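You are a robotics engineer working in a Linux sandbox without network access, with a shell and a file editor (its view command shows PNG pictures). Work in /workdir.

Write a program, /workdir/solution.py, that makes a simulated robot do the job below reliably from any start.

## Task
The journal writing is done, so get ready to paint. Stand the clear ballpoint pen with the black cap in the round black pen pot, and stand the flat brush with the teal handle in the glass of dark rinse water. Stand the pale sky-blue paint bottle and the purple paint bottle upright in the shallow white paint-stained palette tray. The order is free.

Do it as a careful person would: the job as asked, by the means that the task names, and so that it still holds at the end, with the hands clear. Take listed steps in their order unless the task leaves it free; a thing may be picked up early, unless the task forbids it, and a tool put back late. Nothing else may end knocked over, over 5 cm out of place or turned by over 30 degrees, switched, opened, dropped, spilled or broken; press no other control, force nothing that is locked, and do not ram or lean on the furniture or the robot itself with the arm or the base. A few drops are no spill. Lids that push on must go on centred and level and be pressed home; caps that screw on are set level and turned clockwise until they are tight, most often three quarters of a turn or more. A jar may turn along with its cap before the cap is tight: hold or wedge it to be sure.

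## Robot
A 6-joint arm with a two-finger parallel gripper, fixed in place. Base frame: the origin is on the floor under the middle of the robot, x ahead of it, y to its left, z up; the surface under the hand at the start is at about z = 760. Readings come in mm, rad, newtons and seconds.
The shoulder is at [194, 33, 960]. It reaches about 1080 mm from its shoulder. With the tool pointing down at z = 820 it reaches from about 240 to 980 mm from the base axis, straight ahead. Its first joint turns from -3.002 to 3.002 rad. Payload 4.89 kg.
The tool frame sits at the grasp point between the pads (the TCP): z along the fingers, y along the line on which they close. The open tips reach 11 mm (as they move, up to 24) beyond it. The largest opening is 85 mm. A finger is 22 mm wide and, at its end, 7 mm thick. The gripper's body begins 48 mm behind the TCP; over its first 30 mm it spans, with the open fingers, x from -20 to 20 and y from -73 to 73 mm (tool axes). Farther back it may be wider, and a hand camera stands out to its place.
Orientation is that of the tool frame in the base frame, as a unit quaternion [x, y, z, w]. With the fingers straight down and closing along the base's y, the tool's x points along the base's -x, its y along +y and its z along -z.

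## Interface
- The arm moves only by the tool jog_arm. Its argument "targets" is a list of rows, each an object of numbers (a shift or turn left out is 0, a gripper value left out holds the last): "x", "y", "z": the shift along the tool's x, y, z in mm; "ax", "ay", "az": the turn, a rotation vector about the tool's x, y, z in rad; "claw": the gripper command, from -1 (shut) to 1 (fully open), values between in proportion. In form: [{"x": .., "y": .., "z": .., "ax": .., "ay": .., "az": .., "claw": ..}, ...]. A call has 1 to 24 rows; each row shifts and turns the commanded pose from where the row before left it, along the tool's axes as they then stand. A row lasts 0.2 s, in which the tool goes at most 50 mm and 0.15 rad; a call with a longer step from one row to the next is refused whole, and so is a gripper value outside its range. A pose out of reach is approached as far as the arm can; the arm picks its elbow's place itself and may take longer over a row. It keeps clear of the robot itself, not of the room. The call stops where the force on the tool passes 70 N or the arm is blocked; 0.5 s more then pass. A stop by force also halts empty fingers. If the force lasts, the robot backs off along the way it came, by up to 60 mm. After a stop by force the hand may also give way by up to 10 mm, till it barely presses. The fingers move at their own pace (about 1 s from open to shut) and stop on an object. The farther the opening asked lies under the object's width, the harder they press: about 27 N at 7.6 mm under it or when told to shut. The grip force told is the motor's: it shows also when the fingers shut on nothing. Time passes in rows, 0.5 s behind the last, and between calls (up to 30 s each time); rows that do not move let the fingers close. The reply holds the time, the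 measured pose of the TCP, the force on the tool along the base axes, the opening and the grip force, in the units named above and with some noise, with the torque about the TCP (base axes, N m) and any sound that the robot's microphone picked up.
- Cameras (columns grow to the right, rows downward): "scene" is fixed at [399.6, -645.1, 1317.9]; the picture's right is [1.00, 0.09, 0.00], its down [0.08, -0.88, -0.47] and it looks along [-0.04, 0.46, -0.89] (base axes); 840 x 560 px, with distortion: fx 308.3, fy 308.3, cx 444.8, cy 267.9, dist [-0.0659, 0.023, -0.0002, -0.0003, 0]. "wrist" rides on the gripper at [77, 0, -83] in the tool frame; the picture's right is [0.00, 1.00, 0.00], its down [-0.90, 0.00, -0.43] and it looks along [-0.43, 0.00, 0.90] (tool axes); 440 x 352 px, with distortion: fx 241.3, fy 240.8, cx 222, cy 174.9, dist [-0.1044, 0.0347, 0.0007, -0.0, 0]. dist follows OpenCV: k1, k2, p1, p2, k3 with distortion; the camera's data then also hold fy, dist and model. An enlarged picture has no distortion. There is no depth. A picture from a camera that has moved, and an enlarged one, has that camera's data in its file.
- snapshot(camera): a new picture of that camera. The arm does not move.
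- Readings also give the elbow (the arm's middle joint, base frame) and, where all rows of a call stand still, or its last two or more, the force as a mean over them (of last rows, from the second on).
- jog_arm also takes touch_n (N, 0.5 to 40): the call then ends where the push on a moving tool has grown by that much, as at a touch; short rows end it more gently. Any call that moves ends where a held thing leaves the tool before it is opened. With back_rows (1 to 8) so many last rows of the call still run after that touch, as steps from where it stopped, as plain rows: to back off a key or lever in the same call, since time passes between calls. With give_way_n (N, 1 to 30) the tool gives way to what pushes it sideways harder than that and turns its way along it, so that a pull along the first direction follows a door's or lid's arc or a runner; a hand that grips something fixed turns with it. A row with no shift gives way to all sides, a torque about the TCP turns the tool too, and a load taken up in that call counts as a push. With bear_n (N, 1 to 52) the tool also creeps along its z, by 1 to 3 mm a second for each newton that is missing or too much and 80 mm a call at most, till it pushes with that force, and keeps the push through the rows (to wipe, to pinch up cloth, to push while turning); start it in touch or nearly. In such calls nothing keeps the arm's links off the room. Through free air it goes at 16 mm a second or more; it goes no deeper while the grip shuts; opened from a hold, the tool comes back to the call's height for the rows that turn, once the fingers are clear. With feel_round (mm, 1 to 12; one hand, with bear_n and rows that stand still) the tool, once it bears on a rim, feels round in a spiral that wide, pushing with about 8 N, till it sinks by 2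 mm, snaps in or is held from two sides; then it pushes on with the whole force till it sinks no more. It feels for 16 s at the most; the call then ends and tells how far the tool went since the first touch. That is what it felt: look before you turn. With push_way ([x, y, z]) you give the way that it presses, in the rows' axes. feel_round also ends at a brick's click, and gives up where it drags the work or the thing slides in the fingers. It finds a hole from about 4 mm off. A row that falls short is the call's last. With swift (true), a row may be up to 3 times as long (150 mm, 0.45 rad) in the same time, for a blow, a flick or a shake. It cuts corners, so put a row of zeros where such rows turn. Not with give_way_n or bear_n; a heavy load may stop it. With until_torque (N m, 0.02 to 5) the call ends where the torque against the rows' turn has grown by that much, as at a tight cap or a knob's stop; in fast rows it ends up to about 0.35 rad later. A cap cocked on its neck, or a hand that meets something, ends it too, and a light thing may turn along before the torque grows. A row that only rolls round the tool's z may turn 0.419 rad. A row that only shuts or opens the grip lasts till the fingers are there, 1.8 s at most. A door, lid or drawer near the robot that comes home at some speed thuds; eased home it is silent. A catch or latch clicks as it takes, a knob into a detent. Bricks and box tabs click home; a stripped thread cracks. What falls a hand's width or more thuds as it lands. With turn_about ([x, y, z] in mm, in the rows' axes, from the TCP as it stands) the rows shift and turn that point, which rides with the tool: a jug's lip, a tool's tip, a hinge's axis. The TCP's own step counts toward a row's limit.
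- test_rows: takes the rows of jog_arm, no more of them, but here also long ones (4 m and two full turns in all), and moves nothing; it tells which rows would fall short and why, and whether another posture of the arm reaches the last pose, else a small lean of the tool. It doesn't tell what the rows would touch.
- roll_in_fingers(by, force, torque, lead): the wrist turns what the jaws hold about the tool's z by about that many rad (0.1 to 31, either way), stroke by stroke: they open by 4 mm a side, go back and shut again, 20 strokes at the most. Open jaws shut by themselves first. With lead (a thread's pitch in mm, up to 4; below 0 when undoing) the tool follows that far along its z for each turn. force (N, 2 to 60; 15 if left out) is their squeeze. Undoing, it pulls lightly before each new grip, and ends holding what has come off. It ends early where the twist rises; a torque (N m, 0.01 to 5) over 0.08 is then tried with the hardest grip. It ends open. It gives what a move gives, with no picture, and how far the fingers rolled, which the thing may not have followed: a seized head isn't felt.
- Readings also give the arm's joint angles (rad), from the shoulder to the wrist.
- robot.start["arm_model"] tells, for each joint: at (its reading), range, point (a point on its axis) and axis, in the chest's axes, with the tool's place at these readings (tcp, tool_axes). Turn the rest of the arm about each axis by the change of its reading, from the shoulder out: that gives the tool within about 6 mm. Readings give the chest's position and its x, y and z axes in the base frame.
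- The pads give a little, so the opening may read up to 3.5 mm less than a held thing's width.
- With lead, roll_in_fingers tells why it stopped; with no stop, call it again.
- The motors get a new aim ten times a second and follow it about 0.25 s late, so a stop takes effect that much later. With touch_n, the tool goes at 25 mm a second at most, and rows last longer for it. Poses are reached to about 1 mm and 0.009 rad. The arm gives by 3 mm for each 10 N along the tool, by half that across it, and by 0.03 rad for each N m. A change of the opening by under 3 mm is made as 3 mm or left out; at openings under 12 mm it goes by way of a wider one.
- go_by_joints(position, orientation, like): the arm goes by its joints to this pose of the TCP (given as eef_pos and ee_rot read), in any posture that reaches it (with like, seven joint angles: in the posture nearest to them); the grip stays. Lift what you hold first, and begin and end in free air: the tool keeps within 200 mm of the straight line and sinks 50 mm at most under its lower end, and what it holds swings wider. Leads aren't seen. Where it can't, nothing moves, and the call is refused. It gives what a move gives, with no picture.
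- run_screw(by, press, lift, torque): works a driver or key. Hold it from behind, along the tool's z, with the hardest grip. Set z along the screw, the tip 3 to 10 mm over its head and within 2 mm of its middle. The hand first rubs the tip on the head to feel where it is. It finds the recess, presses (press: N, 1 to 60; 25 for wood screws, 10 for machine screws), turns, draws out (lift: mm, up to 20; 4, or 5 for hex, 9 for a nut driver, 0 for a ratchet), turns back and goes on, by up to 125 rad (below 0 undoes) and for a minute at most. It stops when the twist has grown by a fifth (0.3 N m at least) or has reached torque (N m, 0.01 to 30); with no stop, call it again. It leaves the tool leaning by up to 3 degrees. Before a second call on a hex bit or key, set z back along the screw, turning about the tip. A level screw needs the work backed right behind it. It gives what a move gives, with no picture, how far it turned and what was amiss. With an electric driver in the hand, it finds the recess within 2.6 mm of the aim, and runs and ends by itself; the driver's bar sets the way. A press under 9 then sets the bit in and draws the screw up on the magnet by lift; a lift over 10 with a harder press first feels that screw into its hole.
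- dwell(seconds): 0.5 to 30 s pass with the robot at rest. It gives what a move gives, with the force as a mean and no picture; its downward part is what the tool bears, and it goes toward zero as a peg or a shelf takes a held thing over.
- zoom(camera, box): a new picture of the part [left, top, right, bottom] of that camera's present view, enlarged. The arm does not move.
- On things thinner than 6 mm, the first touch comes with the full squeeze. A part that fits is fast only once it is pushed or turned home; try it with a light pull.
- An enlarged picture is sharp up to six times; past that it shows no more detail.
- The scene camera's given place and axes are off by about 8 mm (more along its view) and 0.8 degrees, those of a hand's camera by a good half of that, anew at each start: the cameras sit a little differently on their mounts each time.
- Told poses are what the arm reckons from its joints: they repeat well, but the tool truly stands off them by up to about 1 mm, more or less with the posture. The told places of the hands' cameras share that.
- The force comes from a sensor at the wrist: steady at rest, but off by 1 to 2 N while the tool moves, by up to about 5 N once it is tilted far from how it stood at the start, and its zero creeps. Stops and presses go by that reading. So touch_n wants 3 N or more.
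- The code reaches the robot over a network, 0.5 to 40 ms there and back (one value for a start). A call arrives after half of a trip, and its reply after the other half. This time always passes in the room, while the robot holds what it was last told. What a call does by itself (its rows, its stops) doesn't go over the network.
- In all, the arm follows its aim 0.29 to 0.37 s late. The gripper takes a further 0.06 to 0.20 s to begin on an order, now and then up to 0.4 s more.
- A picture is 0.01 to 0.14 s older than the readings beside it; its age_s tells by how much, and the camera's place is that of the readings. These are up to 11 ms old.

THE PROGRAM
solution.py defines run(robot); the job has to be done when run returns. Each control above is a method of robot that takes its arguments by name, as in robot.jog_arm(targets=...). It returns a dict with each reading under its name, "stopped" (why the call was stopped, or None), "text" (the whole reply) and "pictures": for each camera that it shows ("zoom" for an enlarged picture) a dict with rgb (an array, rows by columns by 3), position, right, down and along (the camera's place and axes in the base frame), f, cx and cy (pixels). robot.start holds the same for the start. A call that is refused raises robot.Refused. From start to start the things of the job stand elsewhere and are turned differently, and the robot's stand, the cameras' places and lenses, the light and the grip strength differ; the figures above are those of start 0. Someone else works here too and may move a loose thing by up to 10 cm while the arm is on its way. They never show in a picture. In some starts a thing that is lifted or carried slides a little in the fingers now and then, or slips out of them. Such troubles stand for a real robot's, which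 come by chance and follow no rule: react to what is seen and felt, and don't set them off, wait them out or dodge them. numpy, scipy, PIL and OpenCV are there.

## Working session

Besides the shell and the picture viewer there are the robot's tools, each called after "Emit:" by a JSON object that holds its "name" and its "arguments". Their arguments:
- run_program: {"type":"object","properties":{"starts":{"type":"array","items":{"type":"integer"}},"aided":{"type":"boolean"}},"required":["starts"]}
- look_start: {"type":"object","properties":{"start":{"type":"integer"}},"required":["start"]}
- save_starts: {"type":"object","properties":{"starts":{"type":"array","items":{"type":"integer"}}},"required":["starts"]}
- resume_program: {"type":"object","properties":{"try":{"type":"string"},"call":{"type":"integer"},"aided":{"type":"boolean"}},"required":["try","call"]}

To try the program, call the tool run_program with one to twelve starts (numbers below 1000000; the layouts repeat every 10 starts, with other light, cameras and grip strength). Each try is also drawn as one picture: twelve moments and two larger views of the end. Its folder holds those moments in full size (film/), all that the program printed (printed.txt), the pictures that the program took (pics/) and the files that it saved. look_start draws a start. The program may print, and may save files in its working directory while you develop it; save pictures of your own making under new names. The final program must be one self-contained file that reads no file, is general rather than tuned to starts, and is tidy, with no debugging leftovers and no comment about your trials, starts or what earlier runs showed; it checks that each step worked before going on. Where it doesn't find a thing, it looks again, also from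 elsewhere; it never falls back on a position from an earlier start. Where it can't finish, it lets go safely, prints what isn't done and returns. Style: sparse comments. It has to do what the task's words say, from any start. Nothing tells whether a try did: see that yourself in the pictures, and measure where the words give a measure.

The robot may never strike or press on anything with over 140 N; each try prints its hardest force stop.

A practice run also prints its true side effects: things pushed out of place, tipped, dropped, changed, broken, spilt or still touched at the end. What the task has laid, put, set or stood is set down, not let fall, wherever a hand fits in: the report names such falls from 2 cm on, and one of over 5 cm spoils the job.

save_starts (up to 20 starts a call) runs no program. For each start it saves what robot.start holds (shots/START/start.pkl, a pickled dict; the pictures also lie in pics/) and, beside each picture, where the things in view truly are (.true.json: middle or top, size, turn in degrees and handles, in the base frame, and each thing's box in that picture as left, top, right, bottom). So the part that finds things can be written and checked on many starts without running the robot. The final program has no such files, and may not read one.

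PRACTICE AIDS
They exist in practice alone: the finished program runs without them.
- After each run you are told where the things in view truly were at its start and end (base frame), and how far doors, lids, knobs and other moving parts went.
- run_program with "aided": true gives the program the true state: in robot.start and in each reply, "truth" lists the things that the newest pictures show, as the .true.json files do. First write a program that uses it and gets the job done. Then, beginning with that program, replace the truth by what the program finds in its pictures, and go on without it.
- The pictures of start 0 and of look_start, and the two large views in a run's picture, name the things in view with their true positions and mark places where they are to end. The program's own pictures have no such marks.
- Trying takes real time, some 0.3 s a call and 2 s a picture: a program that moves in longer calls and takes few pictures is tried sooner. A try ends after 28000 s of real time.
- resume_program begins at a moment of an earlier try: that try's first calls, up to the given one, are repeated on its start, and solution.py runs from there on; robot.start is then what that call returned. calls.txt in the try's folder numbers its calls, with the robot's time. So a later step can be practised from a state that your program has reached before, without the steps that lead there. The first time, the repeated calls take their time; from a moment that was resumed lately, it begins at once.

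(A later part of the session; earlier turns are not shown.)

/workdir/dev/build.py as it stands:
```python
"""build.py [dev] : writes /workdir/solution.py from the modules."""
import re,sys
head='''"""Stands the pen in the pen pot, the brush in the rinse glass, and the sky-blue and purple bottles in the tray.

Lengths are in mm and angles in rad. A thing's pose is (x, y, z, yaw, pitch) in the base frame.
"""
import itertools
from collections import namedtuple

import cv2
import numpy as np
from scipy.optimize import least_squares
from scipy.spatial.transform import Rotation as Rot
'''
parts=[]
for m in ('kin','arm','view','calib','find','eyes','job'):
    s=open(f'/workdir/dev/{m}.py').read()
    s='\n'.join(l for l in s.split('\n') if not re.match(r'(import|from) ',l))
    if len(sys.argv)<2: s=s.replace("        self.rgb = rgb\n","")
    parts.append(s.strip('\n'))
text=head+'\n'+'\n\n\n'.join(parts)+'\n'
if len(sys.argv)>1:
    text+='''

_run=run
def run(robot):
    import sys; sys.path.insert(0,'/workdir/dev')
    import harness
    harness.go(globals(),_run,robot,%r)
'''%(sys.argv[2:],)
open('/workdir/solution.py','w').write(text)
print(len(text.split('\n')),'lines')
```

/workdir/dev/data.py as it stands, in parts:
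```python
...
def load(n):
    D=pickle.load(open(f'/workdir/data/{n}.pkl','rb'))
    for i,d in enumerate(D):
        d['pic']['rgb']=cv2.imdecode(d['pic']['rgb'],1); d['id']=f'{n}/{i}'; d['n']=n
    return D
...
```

```bash
cd /workdir/dev; cp ../solution.py ../solution_v1.py; python build.py dev
```

```text
1084 lines
```

Emit:
{"name": "run_program", "arguments": {"starts": [202,203,204,205,206,207,208,209]}}

```text
start 202: the program ran to its end; ended at 339 s after 250 calls; force stops 0; side effects: none; picture: runs/016_start202/film.png
truly, at the start (base frame, mm): ballpoint pen middle [724.0, -261.0, 768.0], turned -130.0 degrees; pen pot middle [455.0, -536.0, 809.0], turned 73.0 degrees; flat brush middle [494.0, -277.0, 765.0], turned -174.0 degrees; rinse glass middle [417.0, -156.0, 800.0], turned 93.0 degrees; paint bottle middle [923.0, 253.0, 807.0], turned 82.0 degrees; palette tray top [449.0, 186.0, 764.0], turned -106.0 degrees; paint bottle middle [949.0, 230.0, 807.0], turned -28.0 degrees; pen cap middle [681.0, -315.0, 769.0], turned -130.0 degrees; paint towel middle [800.0, -379.0, 774.0], its own corners [[745.0, -281.0, 766.0], [740.0, -290.0, 772.0], [727.0, -292.0, 776.0], [752.0, -282.0, 783.0]], 27% lying open
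truly, at the end (base frame, mm): ballpoint pen middle [449.0, -536.0, 822.0], turned 172.0 degrees; pen pot middle [455.0, -536.0, 809.0], turned 73.0 degrees; flat brush middle [441.0, -134.0, 844.0], turned -135.0 degrees; rinse glass middle [417.0, -156.0, 800.0], turned 93.0 degrees; paint bottle middle [460.0, 226.0, 808.0], turned 71.0 degrees; paint bottle middle [434.0, 142.0, 808.0], turned 101.0 degrees; pen cap middle [409.0, -540.0, 878.0], turned 172.0 degrees; kraft art board middle [682.0, -555.0, 761.0], turned 3.0 degrees; wooden stamp middle [705.0, -720.0, 773.0], turned -93.0 degrees
truly, parts that move: journal front pages turns from 0 (shut) to 183 (open) degrees: 180.8 at the start, 180.8 to 180.8 on the way, 180.8 at the end; blue paint flip lid turns from 0 (shut) to 150 (open) degrees: -0 at the start, -0 to 0.4 on the way, -0 at the end; purple paint flip lid turns from 0 (shut) to 150 (open) degrees: -0 at the start, -0 to 0.9 on the way, -0 at the end; pink clip jaw turns from 0 (shut) to 34 (open) degrees: 11.9 at the start, 11.9 to 11.9 on the way, 11.9 at the end; pink paint flip lid turns from 0 (shut) to 150 (open) degrees: -0 at the start, -0 to -0 on the way, -0 at the end; written journal page turns from 0 (shut) to 181 (open) degrees: -0 at the start, -0 to -0 on the way, -0 at the end; stamp case lid turns from 0 (shut) to 175 (open) degrees: -0 at the start, -0 to -0 on the way, -0 at the end; blank journal page turns from 0 (shut) to 181 (open) degrees: -0 at the start, -0 to -0 on the way, -0 at the end
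Done: the pen, the brush and both bottles are in their places.

start 203: the program ran to its end; ended at 325 s after 256 calls; force stops 0; side effects: none; picture: runs/016_start203/film.png
truly, at the start (base frame, mm): ballpoint pen middle [674.0, -311.0, 768.0], turned -130.0 degrees; pen pot middle [538.0, -468.0, 811.0], turned 95.0 degrees; flat brush middle [337.0, -472.0, 765.0], turned 104.0 degrees; rinse glass middle [511.0, -118.0, 800.0], turned 74.0 degrees; paint bottle middle [873.0, 203.0, 807.0], turned 82.0 degrees; palette tray top [382.0, 81.0, 764.0], turned 79.0 degrees; paint bottle middle [899.0, 180.0, 807.0], turned -28.0 degrees; pebble picture offcut middle [600.0, 265.0, 764.0], its own corners [[582.0, 277.0, 764.0], [579.0, 261.0, 764.0], [618.0, 253.0, 763.0], [621.0, 269.0, 764.0]], 100% lying open; palette tray middle [382.0, 81.0, 769.0], turned 79.0 degrees; cream paper sheet middle [642.0, 312.0, 763.0], its own corners [[571.0, 377.0, 763.0], [564.0, 257.0, 763.0], [713.0, 248.0, 763.0], [721.0, 368.0, 763.0]], 100% lying open; night picture middle [655.0, 309.0, 764.0], its own corners [[635.0, 343.0, 764.0], [625.0, 284.0, 764.0], [674.0, 275.0, 764.0], [685.0, 334.0, 764.0]], 100% lying open; tree picture middle [697.0, 292.0, 765.0], its own corners [[722.0, 361.0, 764.0], [623.0, 285.0, 764.0], [672.0, 222.0, 763.0], [771.0, 298.0, 766.0]], 100% lying open; blue paint flip lid middle [873.0, 203.0, 859.0], turned to -0.0 degrees (shut 0.0, open 150.0); paint bottle cap middle [873.0, 203.0, 848.0], turned 82.0 degrees; journal front pages middle [747.0, -71.0, 771.0], turned to 180.8 degrees (shut 0.0, open 183.0); pink clip jaw middle [821.0, 24.0, 783.0], turned to 11.9 degrees (shut 0.0, open 34.0)
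truly, at the end (base frame, mm): ballpoint pen middle [532.0, -469.0, 824.0], turned -151.0 degrees; pen pot middle [538.0, -468.0, 811.0], turned 95.0 degrees; flat brush middle [465.0, -186.0, 816.0], turned -124.0 degrees; rinse glass middle [511.0, -118.0, 800.0], turned 74.0 degrees; paint bottle middle [391.0, 119.0, 808.0], turned 59.0 degrees; palette tray top [382.0, 81.0, 764.0], turned 79.0 degrees; paint bottle middle [376.0, 43.0, 808.0], turned -77.0 degrees; pen cap middle [492.0, -481.0, 878.0], turned -151.0 degrees; kraft art board middle [632.0, -605.0, 761.0], turned 3.0 degrees; paint towel middle [750.0, -429.0, 774.0], its own corners [[695.0, -331.0, 766.0], [690.0, -340.0, 772.0], [677.0, -342.0, 776.0], [702.0, -332.0, 783.0]], 27% lying open; wooden stamp middle [655.0, -770.0, 773.0], turned -93.0 degrees; wooden stamp middle [730.0, -770.0, 773.0], turned -86.0 degrees; written journal page middle [812.0, -189.0, 775.0], turned to -0.0 degrees (shut 0.0, open 181.0); blank journal page middle [812.0, -189.0, 775.0], turned to -0.0 degrees (shut 0.0, open 181.0); art journal middle [815.0, -189.0, 769.0], turned -61.0 degrees; cling stamp middle [887.0, -305.0, 769.0], turned -90.0 degrees
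truly, parts that move: blue paint flip lid turns from 0 (shut) to 150 (open) degrees: -0 at the start, -0 to 0.6 on the way, -0 at the end; journal front pages turns from 0 (shut) to 183 (open) degrees: 180.8 at the start, 180.8 to 180.8 on the way, 180.8 at the end; pink clip jaw turns from 0 (shut) to 34 (open) degrees: 11.9 at the start, 11.9 to 11.9 on the way, 11.9 at the end; purple paint flip lid turns from 0 (shut) to 150 (open) degrees: -0 at the start, -0 to 0.5 on the way, 0 at the end; pink paint flip lid turns from 0 (shut) to 150 (open) degrees: -0 at the start, -0 to -0 on the way, -0 at the end; written journal page turns from 0 (shut) to 181 (open) degrees: -0 at the start, -0 to -0 on the way, -0 at the end; blank journal page turns from 0 (shut) to 181 (open) degrees: -0 at the start, -0 to -0 on the way, -0 at the end; stamp case lid turns from 0 (shut) to 175 (open) degrees: -0 at the start, -0 to -0 on the way, -0 at the end
Done: the pen, the brush and both bottles are in their places.

start 204: the program ran to its end; ended at 374 s after 271 calls; force stops 0; side effects: none; picture: runs/016_start204/film.png
truly, at the start (base frame, mm): ballpoint pen middle [363.0, -661.0, 768.0], turned -175.0 degrees; pen pot middle [87.0, -699.0, 809.0], turned 104.0 degrees; flat brush middle [81.0, -558.0, 765.0], turned 49.0 degrees; rinse glass middle [270.0, -349.0, 800.0], turned 21.0 degrees; paint bottle middle [867.0, -438.0, 807.0], turned 37.0 degrees; palette tray top [625.0, -34.0, 764.0], turned -84.0 degrees; paint bottle middle [869.0, -473.0, 807.0], turned -73.0 degrees; palette tray middle [625.0, -34.0, 769.0], turned -84.0 degrees; pebble picture offcut middle [718.0, -202.0, 764.0], its own corners [[713.0, -180.0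, 764.0], [700.0, -189.0, 764.0], [723.0, -223.0, 763.0], [736.0, -214.0, 764.0]], 100% lying open
truly, at the end (base frame, mm): ballpoint pen middle [82.0, -697.0, 823.0], turned 139.0 degrees; pen pot middle [87.0, -699.0, 809.0], turned 104.0 degrees; flat brush middle [238.0, -353.0, 845.0], turned 10.0 degrees; rinse glass middle [270.0, -349.0, 800.0], turned 21.0 degrees; paint bottle middle [623.0, 6.0, 808.0], turned 41.0 degrees; paint bottle middle [625.0, -72.0, 808.0], turned 91.0 degrees; pen cap middle [45.0, -681.0, 878.0], turned 139.0 degrees; kraft art board middle [125.0, -839.0, 761.0], turned -42.0 degrees; paint towel middle [333.0, -798.0, 774.0], its own corners [[364.0, -690.0, 766.0], [353.0, -693.0, 772.0], [343.0, -685.0, 776.0], [368.0, -695.0, 783.0]], 27% lying open; wooden stamp middle [25.0, -972.0, 773.0], turned -138.0 degrees; wooden stamp middle [78.0, -1025.0, 773.0], turned -131.0 degrees; wooden stamp middle [11.0, -1057.0, 773.0], turned -129.0 degrees
truly, parts that move: journal front pages turns from 0 (shut) to 183 (open) degrees: 180.8 at the start, 180.8 to 180.8 on the way, 180.8 at the end; blue paint flip lid turns from 0 (shut) to 150 (open) degrees: -0 at the start, -0 to 0.2 on the way, -0 at the end; pink clip jaw turns from 0 (shut) to 34 (open) degrees: 11.9 at the start, 11.9 to 11.9 on the way, 11.9 at the end; pink paint flip lid turns from 0 (shut) to 150 (open) degrees: -0 at the start, -0 to -0 on the way, -0 at the end; purple paint flip lid turns from 0 (shut) to 150 (open) degrees: -0 at the start, -0 to -0 on the way, 0 at the end; written journal page turns from 0 (shut) to 181 (open) degrees: -0 at the start, -0 to -0 on the way, -0 at the end; blank journal page turns from 0 (shut) to 181 (open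) degrees: -0 at the start, -0 to -0 on the way, -0 at the end; stamp case lid turns from 0 (shut) to 175 (open) degrees: -0 at the start, -0 to -0 on the way, -0 at the end
the brush slipped out of the fingers; looking for it
Done: the pen, the brush and both bottles are in their places.

start 205: the program ran to its end; ended at 322 s after 244 calls; force stops 0; side effects: none; picture: runs/016_start205/film.png
truly, at the start (base frame, mm): ballpoint pen middle [674.0, -211.0, 768.0], turned -130.0 degrees; pen pot middle [368.0, -457.0, 809.0], turned 174.0 degrees; flat brush middle [391.0, -219.0, 765.0], turned -127.0 degrees; rinse glass middle [490.0, 86.0, 800.0], turned -87.0 degrees; paint bottle middle [873.0, 303.0, 807.0], turned 82.0 degrees; palette tray top [434.0, 318.0, 764.0], turned -82.0 degrees; paint bottle middle [899.0, 280.0, 807.0], turned -28.0 degrees; pen cap middle [631.0, -265.0, 769.0], turned -130.0 degrees; paint towel middle [750.0, -329.0, 774.0], its own corners [[695.0, -231.0, 766.0], [690.0, -240.0, 772.0], [677.0, -242.0, 776.0], [702.0, -232.0, 783.0]], 27% lying open
truly, at the end (base frame, mm): ballpoint pen middle [362.0, -455.0, 823.0], turned -155.0 degrees; pen pot middle [368.0, -457.0, 809.0], turned 174.0 degrees; flat brush middle [493.0, 117.0, 844.0], turned -96.0 degrees; rinse glass middle [490.0, 86.0, 800.0], turned -87.0 degrees; paint bottle middle [428.0, 356.0, 808.0], turned 120.0 degrees; paint bottle middle [440.0, 280.0, 808.0], turned -25.0 degrees; pen cap middle [322.0, -458.0, 879.0], turned -155.0 degrees; kraft art board middle [632.0, -505.0, 761.0], turned 3.0 degrees; wooden stamp middle [655.0, -670.0, 773.0], turned -93.0 degrees
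truly, parts that move: journal front pages turns from 0 (shut) to 183 (open) degrees: 180.8 at the start, 180.8 to 180.8 on the way, 180.8 at the end; written journal page turns from 0 (shut) to 181 (open) degrees: -0 at the start, -0 to -0 on the way, -0 at the end; blue paint flip lid turns from 0 (shut) to 150 (open) degrees: -0 at the start, -0 to 0.2 on the way, -0 at the end; pink paint flip lid turns from 0 (shut) to 150 (open) degrees: -0 at the start, -0 to -0 on the way, -0 at the end; purple paint flip lid turns from 0 (shut) to 150 (open) degrees: -0 at the start, -0 to 0.1 on the way, 0 at the end; pink clip jaw turns from 0 (shut) to 34 (open) degrees: 11.9 at the start, 11.9 to 11.9 on the way, 11.9 at the end; stamp case lid turns from 0 (shut) to 175 (open) degrees: -0 at the start, -0 to -0 on the way, -0 at the end; heat tool switch slides from 0 (shut) to 12 (open) mm: 0 at the start, 0 to 0 on the way, 0 at the end
Done: the pen, the brush and both bottles are in their places.

start 206: the program ran to its end; ended at 315 s after 246 calls; force stops 0; side effects: none; picture: runs/016_start206/film.png
truly, at the start (base frame, mm): ballpoint pen middle [674.0, -261.0, 768.0], turned -130.0 degrees; pen pot middle [439.0, -506.0, 809.0], turned 111.0 degrees; flat brush middle [559.0, -395.0, 765.0], turned 92.0 degrees; rinse glass middle [540.0, -70.0, 800.0], turned 61.0 degrees; paint bottle middle [873.0, 253.0, 807.0], turned 82.0 degrees; palette tray top [382.0, -22.0, 764.0], turned -86.0 degrees; paint bottle middle [898.0, 230.0, 807.0], turned -28.0 degrees; pebble picture offcut middle [600.0, 315.0, 764.0], its own corners [[582.0, 327.0, 764.0], [579.0, 311.0, 764.0], [618.0, 303.0, 763.0], [621.0, 319.0, 764.0]],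 100% lying open; cream paper sheet middle [642.0, 363.0, 763.0], its own corners [[571.0, 427.0, 763.0], [564.0, 307.0, 763.0], [713.0, 298.0, 763.0], [721.0, 418.0, 763.0]], 100% lying open; night picture middle [655.0, 359.0, 764.0], its own corners [[635.0, 393.0, 764.0], [625.0, 334.0, 764.0], [674.0, 326.0, 764.0], [685.0, 385.0, 764.0]], 100% lying open; tree picture middle [697.0, 342.0, 765.0], its own corners [[722.0, 412.0, 764.0], [623.0, 335.0, 764.0], [671.0, 272.0, 763.0], [770.0, 348.0, 766.0]], 100% lying open; blue paint flip lid middle [873.0, 253.0, 859.0], turned to -0.0 degrees (shut 0.0, open 150.0); lake picture middle [748.0, 346.0, 765.0], its own corners [[755.0, 403.0, 764.0], [692.0, 332.0, 764.0], [740.0, 289.0, 764.0], [804.0, 359.0, 764.0]], 100% lying open; grey paper scrap middle [753.0, 345.0, 764.0], its own corners [[721.0, 397.0, 764.0], [715.0, 297.0, 764.0], [785.0, 293.0, 764.0], [791.0, 393.0, 764.0]], 100% lying open; paint bottle cap middle [873.0, 253.0, 848.0], turned 82.0 degrees
truly, at the end (base frame, mm): ballpoint pen middle [433.0, -503.0, 823.0], turned -154.0 degrees; pen pot middle [439.0, -506.0, 809.0], turned 111.0 degrees; flat brush middle [522.0, -97.0, 844.0], turned 53.0 degrees; rinse glass middle [540.0, -70.0, 800.0], turned 61.0 degrees; paint bottle middle [384.0, -59.0, 808.0], turned -25.0 degrees; paint bottle middle [379.0, 16.0, 808.0], turned 105.0 degrees; pen cap middle [394.0, -507.0, 879.0], turned -154.0 degrees; kraft art board middle [632.0, -555.0, 761.0], turned 3.0 degrees; wooden stamp middle [655.0, -720.0, 773.0], turned -93.0 degrees; paint towel middle [750.0, -379.0, 774.0], its own corners [[696.0, -281.0, 766.0], [690.0, -290.0, 772.0], [677.0, -292.0, 776.0], [702.0, -282.0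, 783.0]], 27% lying open; wooden stamp middle [730.0, -720.0, 773.0], turned -86.0 degrees
truly, parts that move: blue paint flip lid turns from 0 (shut) to 150 (open) degrees: -0 at the start, -0 to -0 on the way, -0 at the end; journal front pages turns from 0 (shut) to 183 (open) degrees: 180.8 at the start, 180.8 to 180.8 on the way, 180.8 at the end; purple paint flip lid turns from 0 (shut) to 150 (open) degrees: -0 at the start, -0 to 0.3 on the way, 0 at the end; pink paint flip lid turns from 0 (shut) to 150 (open) degrees: -0 at the start, -0 to -0 on the way, -0 at the end; pink clip jaw turns from 0 (shut) to 34 (open) degrees: 11.9 at the start, 11.9 to 11.9 on the way, 11.9 at the end; written journal page turns from 0 (shut) to 181 (open) degrees: -0 at the start, -0 to -0 on the way, -0 at the end; stamp case lid turns from 0 (shut) to 175 (open) degrees: -0 at the start, -0 to -0 on the way, -0 at the end; heat tool switch slides from 0 (shut) to 12 (open) mm: 0 at the start, 0 to 0 on the way, 0 at the end
Done: the pen, the brush and both bottles are in their places.

start 207: the program ran to its end; ended at 341 s after 254 calls; force stops 0; side effects: none; picture: runs/016_start207/film.png
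truly, at the start (base frame, mm): ballpoint pen middle [624.0, -261.0, 768.0], turned -130.0 degrees; pen pot middle [384.0, -568.0, 809.0], turned -1.0 degrees; flat brush middle [298.0, -370.0, 765.0], turned -75.0 degrees; rinse glass middle [348.0, -79.0, 800.0], turned 60.0 degrees; paint bottle middle [823.0, 253.0, 807.0], turned 82.0 degrees; palette tray top [386.0, 229.0, 764.0], turned -82.0 degrees; paint bottle middle [849.0, 230.0, 807.0], turned -28.0 degrees; journal front pages middle [697.0, -21.0, 771.0], turned to 180.8 degrees (shut 0.0, open 183.0); written journal page middle [762.0, -139.0, 775.0], turned to -0.0 degrees (shut 0.0, open 181.0); pink clip jaw middle [771.0, 74.0, 783.0], turned to 11.9 degrees (shut 0.0, open 34.0); art journal middle [765.0, -139.0, 769.0], turned -61.0 degrees; pink clip middle [773.0, 75.0, 771.0], turned -136.0 degrees; pen cap middle [581.0, -315.0, 769.0], turned -130.0 degrees; pink paint flip lid middle [866.0, 199.0, 859.0], turned to -0.0 degrees (shut 0.0, open 150.0); paint bottle cap middle [866.0, 199.0, 848.0], turned -15.0 degrees; blue paint flip lid middle [823.0, 253.0, 859.0], turned to -0.0 degrees (shut 0.0, open 150.0)
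truly, at the end (base frame, mm): ballpoint pen middle [378.0, -569.0, 822.0], turned -160.0 degrees; pen pot middle [384.0, -568.0, 809.0], turned -1.0 degrees; flat brush middle [330.0, -106.0, 845.0], turned 52.0 degrees; rinse glass middle [348.0, -79.0, 800.0], turned 60.0 degrees; paint bottle middle [381.0, 269.0, 808.0], turned 110.0 degrees; palette tray top [386.0, 229.0, 764.0], turned -82.0 degrees; paint bottle middle [391.0, 192.0, 808.0], turned -5.0 degrees; pen cap middle [338.0, -573.0, 878.0], turned -160.0 degrees; kraft art board middle [582.0, -555.0, 761.0], turned 3.0 degrees; wooden stamp middle [605.0, -720.0, 773.0], turned -93.0 degrees; paint towel middle [700.0, -379.0, 774.0], its own corners [[645.0, -281.0, 766.0], [640.0, -290.0, 772.0], [627.0, -292.0, 776.0], [652.0, -282.0, 783.0]], 27% lying open
truly, parts that move: journal front pages turns from 0 (shut) to 183 (open) degrees: 180.8 at the start, 180.8 to 180.8 on the way, 180.8 at the end; written journal page turns from 0 (shut) to 181 (open) degrees: -0 at the start, -0 to -0 on the way, -0 at the end; pink clip jaw turns from 0 (shut) to 34 (open) degrees: 11.9 at the start, 11.9 to 11.9 on the way, 11.9 at the end; pink paint flip lid turns from 0 (shut) to 150 (open) degrees: -0 at the start, -0 to -0 on the way, -0 at the end; blue paint flip lid turns from 0 (shut) to 150 (open) degrees: -0 at the start, -0 to 0.2 on the way, -0 at the end; purple paint flip lid turns from 0 (shut) to 150 (open) degrees: -0 at the start, -0 to 0.1 on the way, -0 at the end; stamp case lid turns from 0 (shut) to 175 (open) degrees: -0 at the start, -0 to -0 on the way, -0 at the end; heat tool switch slides from 0 (shut) to 12 (open) mm: 0 at the start, 0 to 0 on the way, 0 at the end
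Done: the pen, the brush and both bottles are in their places.

start 208: the program ran to its end; ended at 377 s after 291 calls; force stops 0; side effects: none; picture: runs/016_start208/film.png
truly, at the start (base frame, mm): ballpoint pen middle [674.0, -311.0, 768.0], turned -130.0 degrees; pen pot middle [367.0, -571.0, 809.0], turned 104.0 degrees; flat brush middle [386.0, -468.0, 765.0], turned 168.0 degrees; rinse glass middle [487.0, -127.0, 800.0], turned 18.0 degrees; paint bottle middle [873.0, 203.0, 807.0], turned 82.0 degrees; palette tray top [439.0, 81.0, 764.0], turned -58.0 degrees; paint bottle middle [899.0, 180.0, 807.0], turned -28.0 degrees; pen cap middle [631.0, -365.0, 769.0], turned -130.0 degrees
truly, at the end (base frame, mm): ballpoint pen middle [361.0, -571.0, 823.0], turned 155.0 degrees; pen pot middle [367.0, -571.0, 809.0], turned 104.0 degrees; flat brush middle [456.0, -137.0, 844.0], turned 22.0 degrees; rinse glass middle [487.0, -127.0, 800.0], turned 18.0 degrees; paint bottle middle [421.0, 111.0, 808.0], turned 129.0 degrees; palette tray top [439.0, 81.0, 764.0], turned -58.0 degrees; paint bottle middle [460.0, 46.0, 808.0], turned -57.0 degrees; pen cap middle [322.0, -576.0, 878.0], turned 155.0 degrees; kraft art board middle [632.0, -605.0, 761.0], turned 3.0 degrees; wooden stamp middle [655.0, -770.0, 773.0], turned -93.0 degrees
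truly, parts that move: journal front pages turns from 0 (shut) to 183 (open) degrees: 180.8 at the start, 180.8 to 180.8 on the way, 180.8 at the end; pink clip jaw turns from 0 (shut) to 34 (open) degrees: 11.9 at the start, 11.9 to 11.9 on the way, 11.9 at the end; blue paint flip lid turns from 0 (shut) to 150 (open) degrees: -0 at the start, -0 to -0 on the way, -0 at the end; purple paint flip lid turns from 0 (shut) to 150 (open) degrees: -0 at the start, -0 to 0.4 on the way, 0 at the end; pink paint flip lid turns from 0 (shut) to 150 (open) degrees: -0 at the start, -0 to -0 on the way, -0 at the end; written journal page turns from 0 (shut) to 181 (open) degrees: -0 at the start, -0 to -0 on the way, -0 at the end; blank journal page turns from 0 (shut) to 181 (open) degrees: -0 at the start, -0 to -0 on the way, -0 at the end; stamp case lid turns from 0 (shut) to 175 (open) degrees: -0 at the start, -0 to -0 on the way, -0 at the end
the blue slipped out of the fingers; looking for it
Done: the pen, the brush and both bottles are in their places.

start 209: the program ran to its end; ended at 366 s after 277 calls; force stops 0; side effects: none; picture: runs/016_start209/film.png
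truly, at the start (base frame, mm): ballpoint pen middle [624.0, -261.0, 768.0], turned -130.0 degrees; pen pot middle [418.0, -598.0, 809.0], turned -79.0 degrees; flat brush middle [474.0, -198.0, 765.0], turned 78.0 degrees; rinse glass middle [456.0, -27.0, 800.0], turned 55.0 degrees; paint bottle middle [823.0, 253.0, 807.0], turned 82.0 degrees; palette tray top [361.0, 246.0, 764.0], turned -22.0 degrees; paint bottle middle [849.0, 230.0, 807.0], turned -28.0 degrees; blue paint flip lid middle [823.0, 253.0, 859.0], turned to -0.0 degrees (shut 0.0, open 150.0); pebble picture offcut middle [550.0, 315.0, 764.0], its own corners [[532.0, 327.0, 764.0], [529.0, 311.0, 764.0], [568.0, 303.0, 763.0], [571.0, 319.0, 764.0]], 100% lying open; paint bottle cap middle [823.0, 253.0, 848.0], turned 82.0 degrees; purple paint flip lid middle [849.0, 230.0, 859.0], turned to -0.0 degrees (shut 0.0, open 150.0); tree picture middle [647.0, 342.0, 765.0], its own corners [[672.0, 411.0, 764.0], [573.0, 335.0, 764.0], [622.0, 272.0, 763.0], [721.0, 348.0, 766.0]], 100% lying open; night picture middle [605.0, 359.0, 764.0], its own corners [[585.0, 393.0, 764.0], [575.0, 334.0, 764.0], [624.0, 325.0, 764.0], [635.0, 384.0, 764.0]], 100% lying open; paint bottle cap middle [849.0, 230.0, 848.0], turned -28.0 degrees; cream paper sheet middle [592.0, 362.0, 763.0], its own corners [[521.0, 427.0, 763.0], [514.0, 307.0, 763.0], [663.0, 298.0, 763.0], [671.0, 418.0, 763.0]], 100% lying open; pink paint flip lid middle [866.0, 199.0, 859.0], turned to -0.0 degrees (shut 0.0, open 150.0)
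truly, at the end (base frame, mm): ballpoint pen middle [412.0, -598.0, 822.0], turned 172.0 degrees; pen pot middle [418.0, -598.0, 809.0], turned -79.0 degrees; flat brush middle [443.0, -56.0, 845.0], turned 68.0 degrees; rinse glass middle [456.0, -27.0, 800.0], turned 55.0 degrees; paint bottle middle [395.0, 235.0, 808.0], turned 105.0 degrees; palette tray top [361.0, 246.0, 764.0], turned -22.0 degrees; pen cap middle [372.0, -603.0, 878.0], turned 172.0 degrees; kraft art board middle [582.0, -555.0, 761.0], turned 3.0 degrees; wooden stamp middle [605.0, -720.0, 773.0], turned -93.0 degrees; wooden stamp middle [680.0, -720.0, 773.0], turned -86.0 degrees; wooden stamp middle [655.0, -790.0, 773.0], turned -84.0 degrees; paint towel middle [700.0, -379.0, 774.0], its own corners [[645.0, -281.0, 766.0], [640.0, -290.0, 772.0], [627.0, -292.0, 776.0], [652.0, -282.0, 783.0]], 27% lying open; wooden stamp middle [730.0, -790.0, 773.0], turned -98.0 degrees
truly, parts that move: blue paint flip lid turns from 0 (shut) to 150 (open) degrees: -0 at the start, -0 to 0.4 on the way, -0 at the end; purple paint flip lid turns from 0 (shut) to 150 (open) degrees: -0 at the start, -0 to 0.2 on the way, 0 at the end; pink paint flip lid turns from 0 (shut) to 150 (open) degrees: -0 at the start, -0 to -0 on the way, -0 at the end; journal front pages turns from 0 (shut) to 183 (open) degrees: 180.8 at the start, 180.8 to 180.8 on the way, 180.8 at the end; written journal page turns from 0 (shut) to 181 (open) degrees: -0 at the start, -0 to -0 on the way, -0 at the end; pink clip jaw turns from 0 (shut) to 34 (open) degrees: 11.9 at the start, 11.9 to 11.9 on the way, 11.9 at the end; stamp case lid turns from 0 (shut) to 175 (open) degrees: -0 at the start, -0 to -0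 on the way, -0 at the end; heat tool switch slides from 0 (shut) to 12 (open) mm: 0 at the start, 0 to 0 on the way, 0 at the end
Done: the pen, the brush and both bottles are in their places.
```

```bash
cd /workdir; awk '/>> pick \(brush/,/>> pick \(pen/' runs/016_start203/log.txt | cut -c1-170; tail -22 runs/016_start203/log.txt | cut -c1-170
```

```text
>> pick (brush)
      t=181.5 p=[346.9, -526.9, 965.1] a=[-83.0, -14.0] w=84.8 F=[0.9, 1.2, 0.1]  
      #36 real 202s 
   examine (brush [338.0, -473.7, 766.0, 104.1, 0.0]) -> (0.99 [337.8, -470.7, 766.0, 103.7, 0.0] _)
   locate (brush) -> ([337.8, -470.7, 766.0, 103.7, 0.0] _)
      t=184.6 p=[343.7, -489.4, 879.2] a=[-76.0, -0.0] w=84.8 F=[0.7, 0.2, 0.4]  
      #37 real 204s 
   follow_up brush (0.98 [338.4, -470.1, 766.0, 103.0, 0.0]) ok
      t=186.9 p=[343.7, -489.4, 879.3] a=[-77.0, -0.0] w=30.5 F=[0.6, 0.0, 0.4]  
      t=190.2 p=[343.8, -489.2, 817.0] a=[-77.0, -0.0] w=30.5 F=[0.7, -0.2, -0.2]  
      #38 real 208s 
   follow_up brush (0.89 [337.6, -471.8, 766.0, 103.7, 0.0]) ok
      t=192.7 p=[344.0, -489.5, 799.1] a=[-77.0, -0.0] w=30.5 F=[0.7, 0.6, -0.1]  
      t=195.8 p=[344.0, -489.4, 783.6] a=[-77.0, -0.0] w=30.5 F=[0.3, 0.6, -0.2] stopped in row 13: TOUCH 
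      t=198.2 p=[344.0, -489.3, 784.5] a=[-77.0, -0.0] w=9.7 F=[0.8, 0.9, 0.1]  
      t=199.7 p=[344.0, -489.0, 844.5] a=[-77.0, -0.0] w=9.7 F=[0.4, -0.1, -0.7]  
   pick (brush) -> None
>> stand_stick (brush)
      t=203.1 p=[452.0, -180.2, 966.1] a=[-83.0, -14.0] w=8.1 F=[0.5, 1.2, 0.1]  
      #39 real 224s 
   examine (glass [511.0, -118.2, 840.0, 0.0, 90.0]) -> (0.99 [511.1, -118.2, 840.0, 0.0, 90.0] _)
   locate (glass) -> ([511.1, -118.2, 840.0, 0.0, 90.0] _)
      t=207.6 p=[483.8, -155.2, 977.6] a=[-125.0, 59.0] w=7.6 F=[-0.3, -3.7, -1.6]  
      t=209.7 p=[483.8, -155.5, 945.0] a=[-125.0, 59.0] w=7.6 F=[-0.3, -2.5, -1.4]  
      t=212.3 p=[496.2, -137.3, 900.2] a=[-125.0, 59.0] w=7.6 F=[-0.3, -3.1, -1.2]  
      #40 real 235s 
   flanks 1.0
      t=218.4 p=[495.7, -137.6, 864.4] a=[-125.0, 59.0] w=7.6 F=[-0.4, -3.5, -1.3]  
      t=219.6 p=[495.7, -137.6, 864.4] a=[-125.0, 59.0] w=32.4 F=[-0.4, -3.3, -1.1]  
      t=221.0 p=[527.2, -91.2, 898.7] a=[-125.0, 59.0] w=32.4 F=[-0.2, -3.8, -1.6]  
   stand_stick (brush) -> None
>> is_home (brush)
      t=224.5 p=[459.5, -139.0, 970.5] a=[-157.0, -14.0] w=85.3 F=[0.8, 0.3, 0.4]  
      #41 real 250s 
   examine (glass [511.1, -118.2, 840.0, 0.0, 90.0]) -> (0.93 [511.5, -118.3, 840.0, 0.0, 90.0] _)
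   locate (glass) -> ([511.5, -118.3, 840.0, 0.0, 90.0] _)
      t=228.7 p=[515.5, -132.8, 983.6] a=[-68.0, 2.0] w=85.3 F=[0.0, 0.0, -0.3]  
      #42 real 254s 
      t=232.6 p=[524.0, -112.0, 983.7] a=[23.0, 2.0] w=85.3 F=[0.5, -0.1, -0.4]  
      #43 real 258s 
   is_home (brush) -> True
>> is_home (pen)
      t=236.6 p=[578.7, -433.9, 965.0] a=[38.0, -14.0] w=85.3 F=[0.1, -0.3, -0.9]  
      #44 real 263s 
   examine (pot [535.6, -468.1, 857.0, 0.0, 90.0]) -> (0.86 [535.1, -467.8, 857.0, 0.0, 90.0] _)
   locate (pot) -> ([535.1, -467.8, 857.0, 0.0, 90.0] _)
   is_home (pen) -> False
>> pick (pen)
   locate (tray) -> ([381.1, 81.3, 777.0, 259.8, 0.0] _)
      t=310.0 p=[417.8, 9.0, 967.0] a=[-38.0, -14.0] w=85.3 F=[0.7, 1.3, 0.3]  
      #55 real 345s 
   examine (purple [375.5, 42.3, 851.5, 0.0, 90.0]) -> (1.00 [377.3, 43.4, 851.5, 0.0, 90.0] _)
   locate (purple) -> ([377.3, 43.4, 851.5, 0.0, 90.0] _)
   is_home (purple) -> True
>> is_home (brush)
      t=312.9 p=[531.8, -168.7, 966.5] a=[-68.0, -14.0] w=85.3 F=[0.6, 1.6, 0.4]  
      #56 real 349s 
   examine (glass [511.5, -118.3, 840.0, 0.0, 90.0]) -> (0.93 [511.4, -118.5, 840.0, 0.0, 90.0] _)
   locate (glass) -> ([511.4, -118.5, 840.0, 0.0, 90.0] _)
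      t=317.2 p=[525.0, -112.2, 984.2] a=[22.0, 2.0] w=85.3 F=[0.6, -0.1, -0.3]  
      #57 real 353s 
   is_home (brush) -> True
>> is_home (pen)
      t=320.3 p=[579.2, -435.6, 965.1] a=[38.0, -14.0] w=85.3 F=[0.3, 0.2, -0.7]  
      #58 real 356s 
   examine (pot [536.0, -469.0, 857.0, 0.0, 90.0]) -> (0.81 [536.1, -468.8, 857.0, 0.0, 90.0] _)
   locate (pot) -> ([536.1, -468.8, 857.0, 0.0, 90.0] _)
      t=323.6 p=[533.3, -447.7, 984.4] a=[97.0, 2.0] w=85.3 F=[0.4, 0.7, -0.7]  
      #59 real 359s 
   is_home (pen) -> True
```

View /workdir/runs/016_start203/film.png

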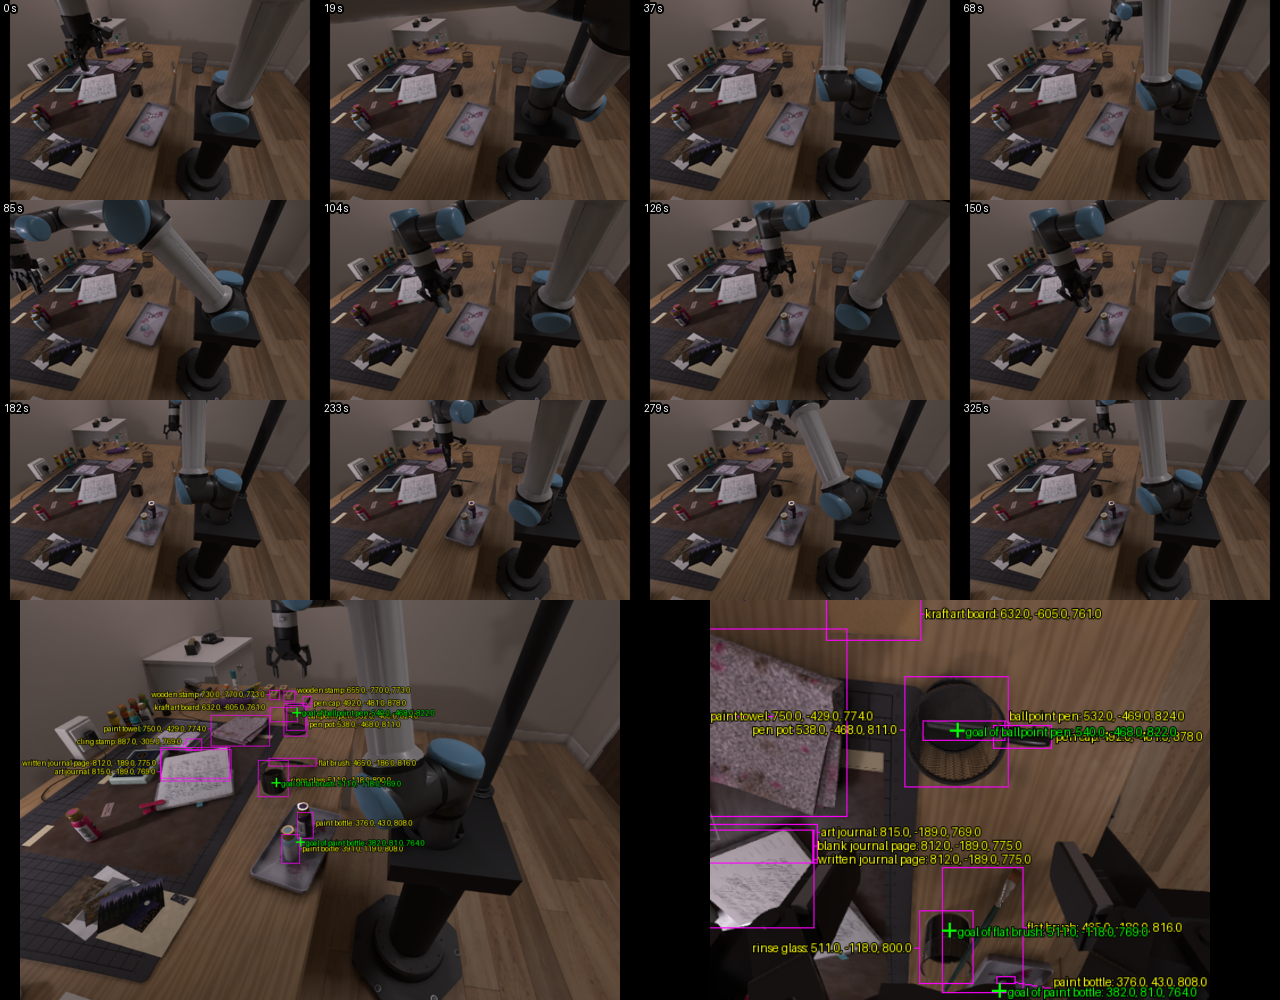

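```bash
cd /workdir; cat > dev/pv.py <<'E'
import sys,pickle,cv2,numpy as np
d=pickle.load(open(f'/workdir/runs/{sys.argv[1]}/views.pkl','rb'))
ims=[]
for i in map(int,sys.argv[2:]):
    im=cv2.imdecode(d[i]['rgb'],1)[...,::-1]
    im=np.ascontiguousarray((255*(im/255.)**0.7).astype(np.uint8))
    cv2.putText(im,f'#{i}',(5,20),0,0.6,(0,255,255),2); ims.append(im)
n=min(3,len(ims))
while len(ims)%n: ims.append(0*ims[0])
cv2.imwrite('/tmp/m.png',np.vstack([np.hstack(ims[i:i+n]) for i in range(0,len(ims),n)]))
E
python dev/pv.py 016_start203 38 39 40 41 42 43
```

```text
(no output)
```

View /tmp/m.png

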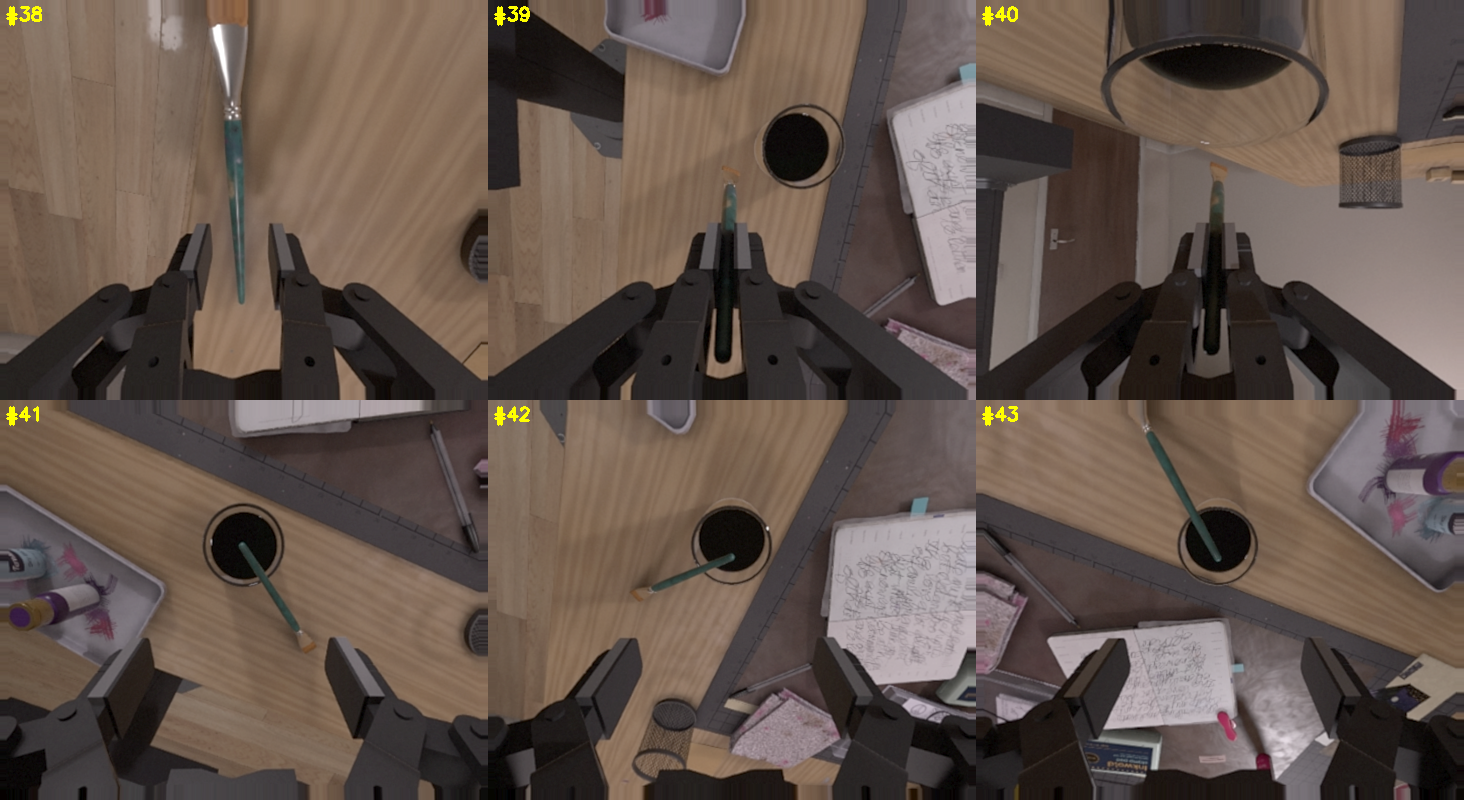

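```bash
cd /workdir; for s in 204 208; do echo == $s; grep -n -B8 -A22 '!!' runs/016_start$s/log.txt | cut -c1-160 | grep -v real; done; for s in 202 203 204 205 206 207 208 209; do echo == $s $(grep -A12 '>> stand_stick' runs/016_start$s/log.txt | grep -E '#|flanks' | awk '{print $1, ($1=="flanks"?$2:"")}'); done
```

```text
== 204
154-   follow_up brush (0.96 [82.2, -559.7, 766.0, 47.5, 0.0]) ok
155-      t=207.1 p=[70.9, -573.1, 797.6] a=[-133.0, -0.0] w=29.7 F=[-0.5, 0.6, 0.6]  
156-      t=210.3 p=[70.8, -573.1, 783.7] a=[-133.0, -0.0] w=29.7 F=[-0.7, 0.2, 1.0] stopped in row 14: TOUCH 
157-      t=212.7 p=[71.0, -573.0, 784.3] a=[-133.0, -0.0] w=9.7 F=[-0.5, 0.5, 0.3]  
158-      t=214.2 p=[70.8, -572.7, 844.0] a=[-133.0, -0.0] w=9.7 F=[-0.5, 0.4, -0.2]  
159-   pick (brush) -> None
160->> stand_stick (brush)
161-      t=215.9 p=[117.4, -539.7, 935.8] a=[-135.0, -3.0] w=0.0 F=[-0.4, 0.3, 0.2] stopped in row 6: the held thing left the tool 
162:  !! examine (glass [269.8, -349.4, 840.0, 0.0, 90.0]) Dropped('the brush slipped out of the fingers')
163:  !! locate (glass) Dropped('the brush slipped out of the fingers')
164:  !! stand_stick (brush) Dropped('the brush slipped out of the fingers')
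165->> is_home (brush)
166-      t=217.7 p=[236.7, -392.8, 965.8] a=[-128.0, -14.0] w=85.1 F=[-0.5, 0.6, -0.3]  
168-   examine (glass [269.8, -349.4, 840.0, 0.0, 90.0]) -> (1.00 [269.8, -349.0, 840.0, 0.0, 90.0] _)
169-   locate (glass) -> ([269.8, -349.0, 840.0, 0.0, 90.0] _)
170-   is_home (brush) -> False
171->> pick (brush)
172-      t=220.8 p=[97.1, -590.1, 965.3] a=[-112.0, -14.0] w=85.1 F=[-0.1, 0.5, -0.4]  
174-      t=223.0 p=[49.4, -616.3, 965.8] a=[-97.0, -14.0] w=85.1 F=[0.3, 0.6, -0.4]  
176-   examine (brush [117.4, -539.7, 760.0, 0.0, 0.0]) -> (0.99 [58.2, -561.6, 766.0, 42.5, 0.0] _)
177-   locate (brush) -> ([58.2, -561.6, 766.0, 42.5, 0.0] _)
178-      t=226.3 p=[43.9, -575.1, 879.9] a=[-137.0, -0.0] w=85.1 F=[-0.3, 0.4, 0.4]  
180-   follow_up brush (0.98 [56.8, -561.4, 766.0, 43.4, 0.0]) ok
181-      t=228.8 p=[42.8, -575.0, 879.8] a=[-137.0, -0.0] w=30.4 F=[-0.5, 0.1, 0.2]  
182-      t=232.1 p=[42.6, -575.4, 817.5] a=[-137.0, -0.0] w=30.4 F=[-0.4, 0.4, 0.5]  
184-   follow_up brush (0.97 [55.9, -564.0, 766.0, 42.7, 0.0]) ok
185-      t=234.8 p=[42.5, -575.7, 799.3] a=[-137.0, -0.0] w=30.4 F=[-0.6, 0.0, 0.7]  
186-      t=238.1 p=[42.5, -575.5, 783.6] a=[-136.0, -0.0] w=30.4 F=[-0.6, 0.0, 0.9] stopped in row 14: TOUCH 
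== 208
60-   follow_up blue (0.87 [873.8, 202.1, 851.5, 0.0, 90.0]) ok
61-      t=98.0 p=[875.3, 200.7, 821.9] a=[-63.0, 10.0] w=52.5 F=[0.2, 0.5, -0.1]  
62-      t=99.4 p=[875.3, 200.9, 821.7] a=[-63.0, 10.0] w=33.6 F=[0.0, 0.4, 0.5]  
63-      t=100.8 p=[875.5, 200.9, 881.4] a=[-63.0, 10.0] w=33.6 F=[-0.2, 0.2, -1.2]  
64-   pick (blue) -> None
65->> stand_bottle (blue)
66-      t=103.3 p=[700.5, 170.8, 956.2] a=[-43.0, -1.0] w=0.0 F=[0.4, 0.1, -0.2] stopped in row 10: the held thing left the tool 
67:  !! examine (tray [439.6, 81.1, 777.0, 301.8, 0.0]) Dropped('the blue slipped out of the fingers')
68:  !! locate (tray) Dropped('the blue slipped out of the fingers')
69:  !! stand_bottle (blue) Dropped('the blue slipped out of the fingers')
70->> is_home (blue)
71-      t=105.2 p=[482.9, 47.8, 966.3] a=[-38.0, -14.0] w=85.1 F=[0.7, -0.4, -0.1]  
73-   examine (tray [439.6, 81.1, 777.0, 301.8, 0.0]) -> (0.96 [439.3, 81.5, 777.0, 301.8, 0.0] _)
74-   locate (tray) -> ([439.3, 81.5, 777.0, 301.8, 0.0] _)
75-      t=108.2 p=[720.6, 120.9, 965.2] a=[-68.0, -14.0] w=85.1 F=[0.7, -0.5, 0.5]  
77-      t=110.7 p=[779.2, 207.0, 965.2] a=[-68.0, -14.0] w=85.1 F=[0.6, 0.4, 1.0]  
79-   examine (blue [700.5, 170.8, 760.0, 0.0, 0.0]) -> (0.84 [757.9, 257.8, 780.0, 99.9, 0.0] _)
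80-   locate (blue) -> ([757.9, 257.8, 780.0, 99.9, 0.0] _)
81-   is_home (blue) -> False
82->> pick (blue)
83-      t=112.9 p=[778.5, 207.7, 965.3] a=[-68.0, -14.0] w=85.1 F=[0.0, -0.1, 0.7]  
85-   examine (blue [757.9, 257.8, 780.0, 99.9, 0.0]) -> (0.86 [757.5, 257.5, 780.0, 99.3, 0.0] _)
86-   locate (blue) -> ([757.5, 257.5, 780.0, 99.3, 0.0] _)
87-      t=119.3 p=[754.4, 276.7, 898.7] a=[99.0, -45.0] w=85.1 F=[0.3, 0.2, -1.0]  
89-   follow_up blue (0.89 [759.0, 258.4, 780.0, 96.1, 0.0]) ok
90-      t=121.6 p=[756.6, 278.0, 898.1] a=[96.0, -45.0] w=57.9 F=[0.3, 0.0, -1.3]  
91-      t=124.5 p=[756.5, 278.3, 843.5] a=[96.0, -45.0] w=57.9 F=[0.1, 0.1, -0.7]  
== 202 #39 #40 flanks 1.0 #47 #48 flanks 1.0
== 203 #39 #40 flanks 1.0 #48 #49 flanks 1.0
== 204 #39 #44 #45 flanks 1.0 #52 #53 flanks 1.0
== 205 #39 #40 flanks 1.0 #47 #48 flanks 0.99
== 206 #39 #40 flanks 1.0 #47 #48 flanks 1.0
== 207 #39 #40 flanks 1.0 #47 #48 flanks 1.0
== 208 #45 #46 flanks 0.0 #47 #55 #56 flanks 1.0
== 209 #45 #46 flanks 1.0 #53 #54 flanks 1.0
```

```bash
cd /workdir; cat > dev/pv2.py <<'E'
import sys,pickle,cv2,numpy as np
ims=[]
for a in sys.argv[1:]:
    r,ids=a.split(':'); d=pickle.load(open(f'/workdir/runs/{r}/views.pkl','rb'))
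    for i in map(int,ids.split(',')):
        im=cv2.imdecode(d[i]['rgb'],1)[...,::-1][:,166:326]
        im=np.ascontiguousarray((255*(im/255.)**0.7).astype(np.uint8))
        cv2.putText(im,f'{r[-3:]}#{i}',(5,390),0,0.5,(0,255,255),1); ims.append(im)
n=10
while len(ims)%n: ims.append(0*ims[0])
cv2.imwrite('/tmp/m.png',np.vstack([np.hstack(ims[i:i+n]) for i in range(0,len(ims),n)]))
E
python dev/pv2.py 016_start202:39,40 016_start204:44,45 016_start205:39,40 016_start208:45,46 016_start209:45,46 016_start202:47,48 016_start203:48,49 016_start205:47,48 016_start208:55,56 016_start209:53,54
```

```text
(no output)
```

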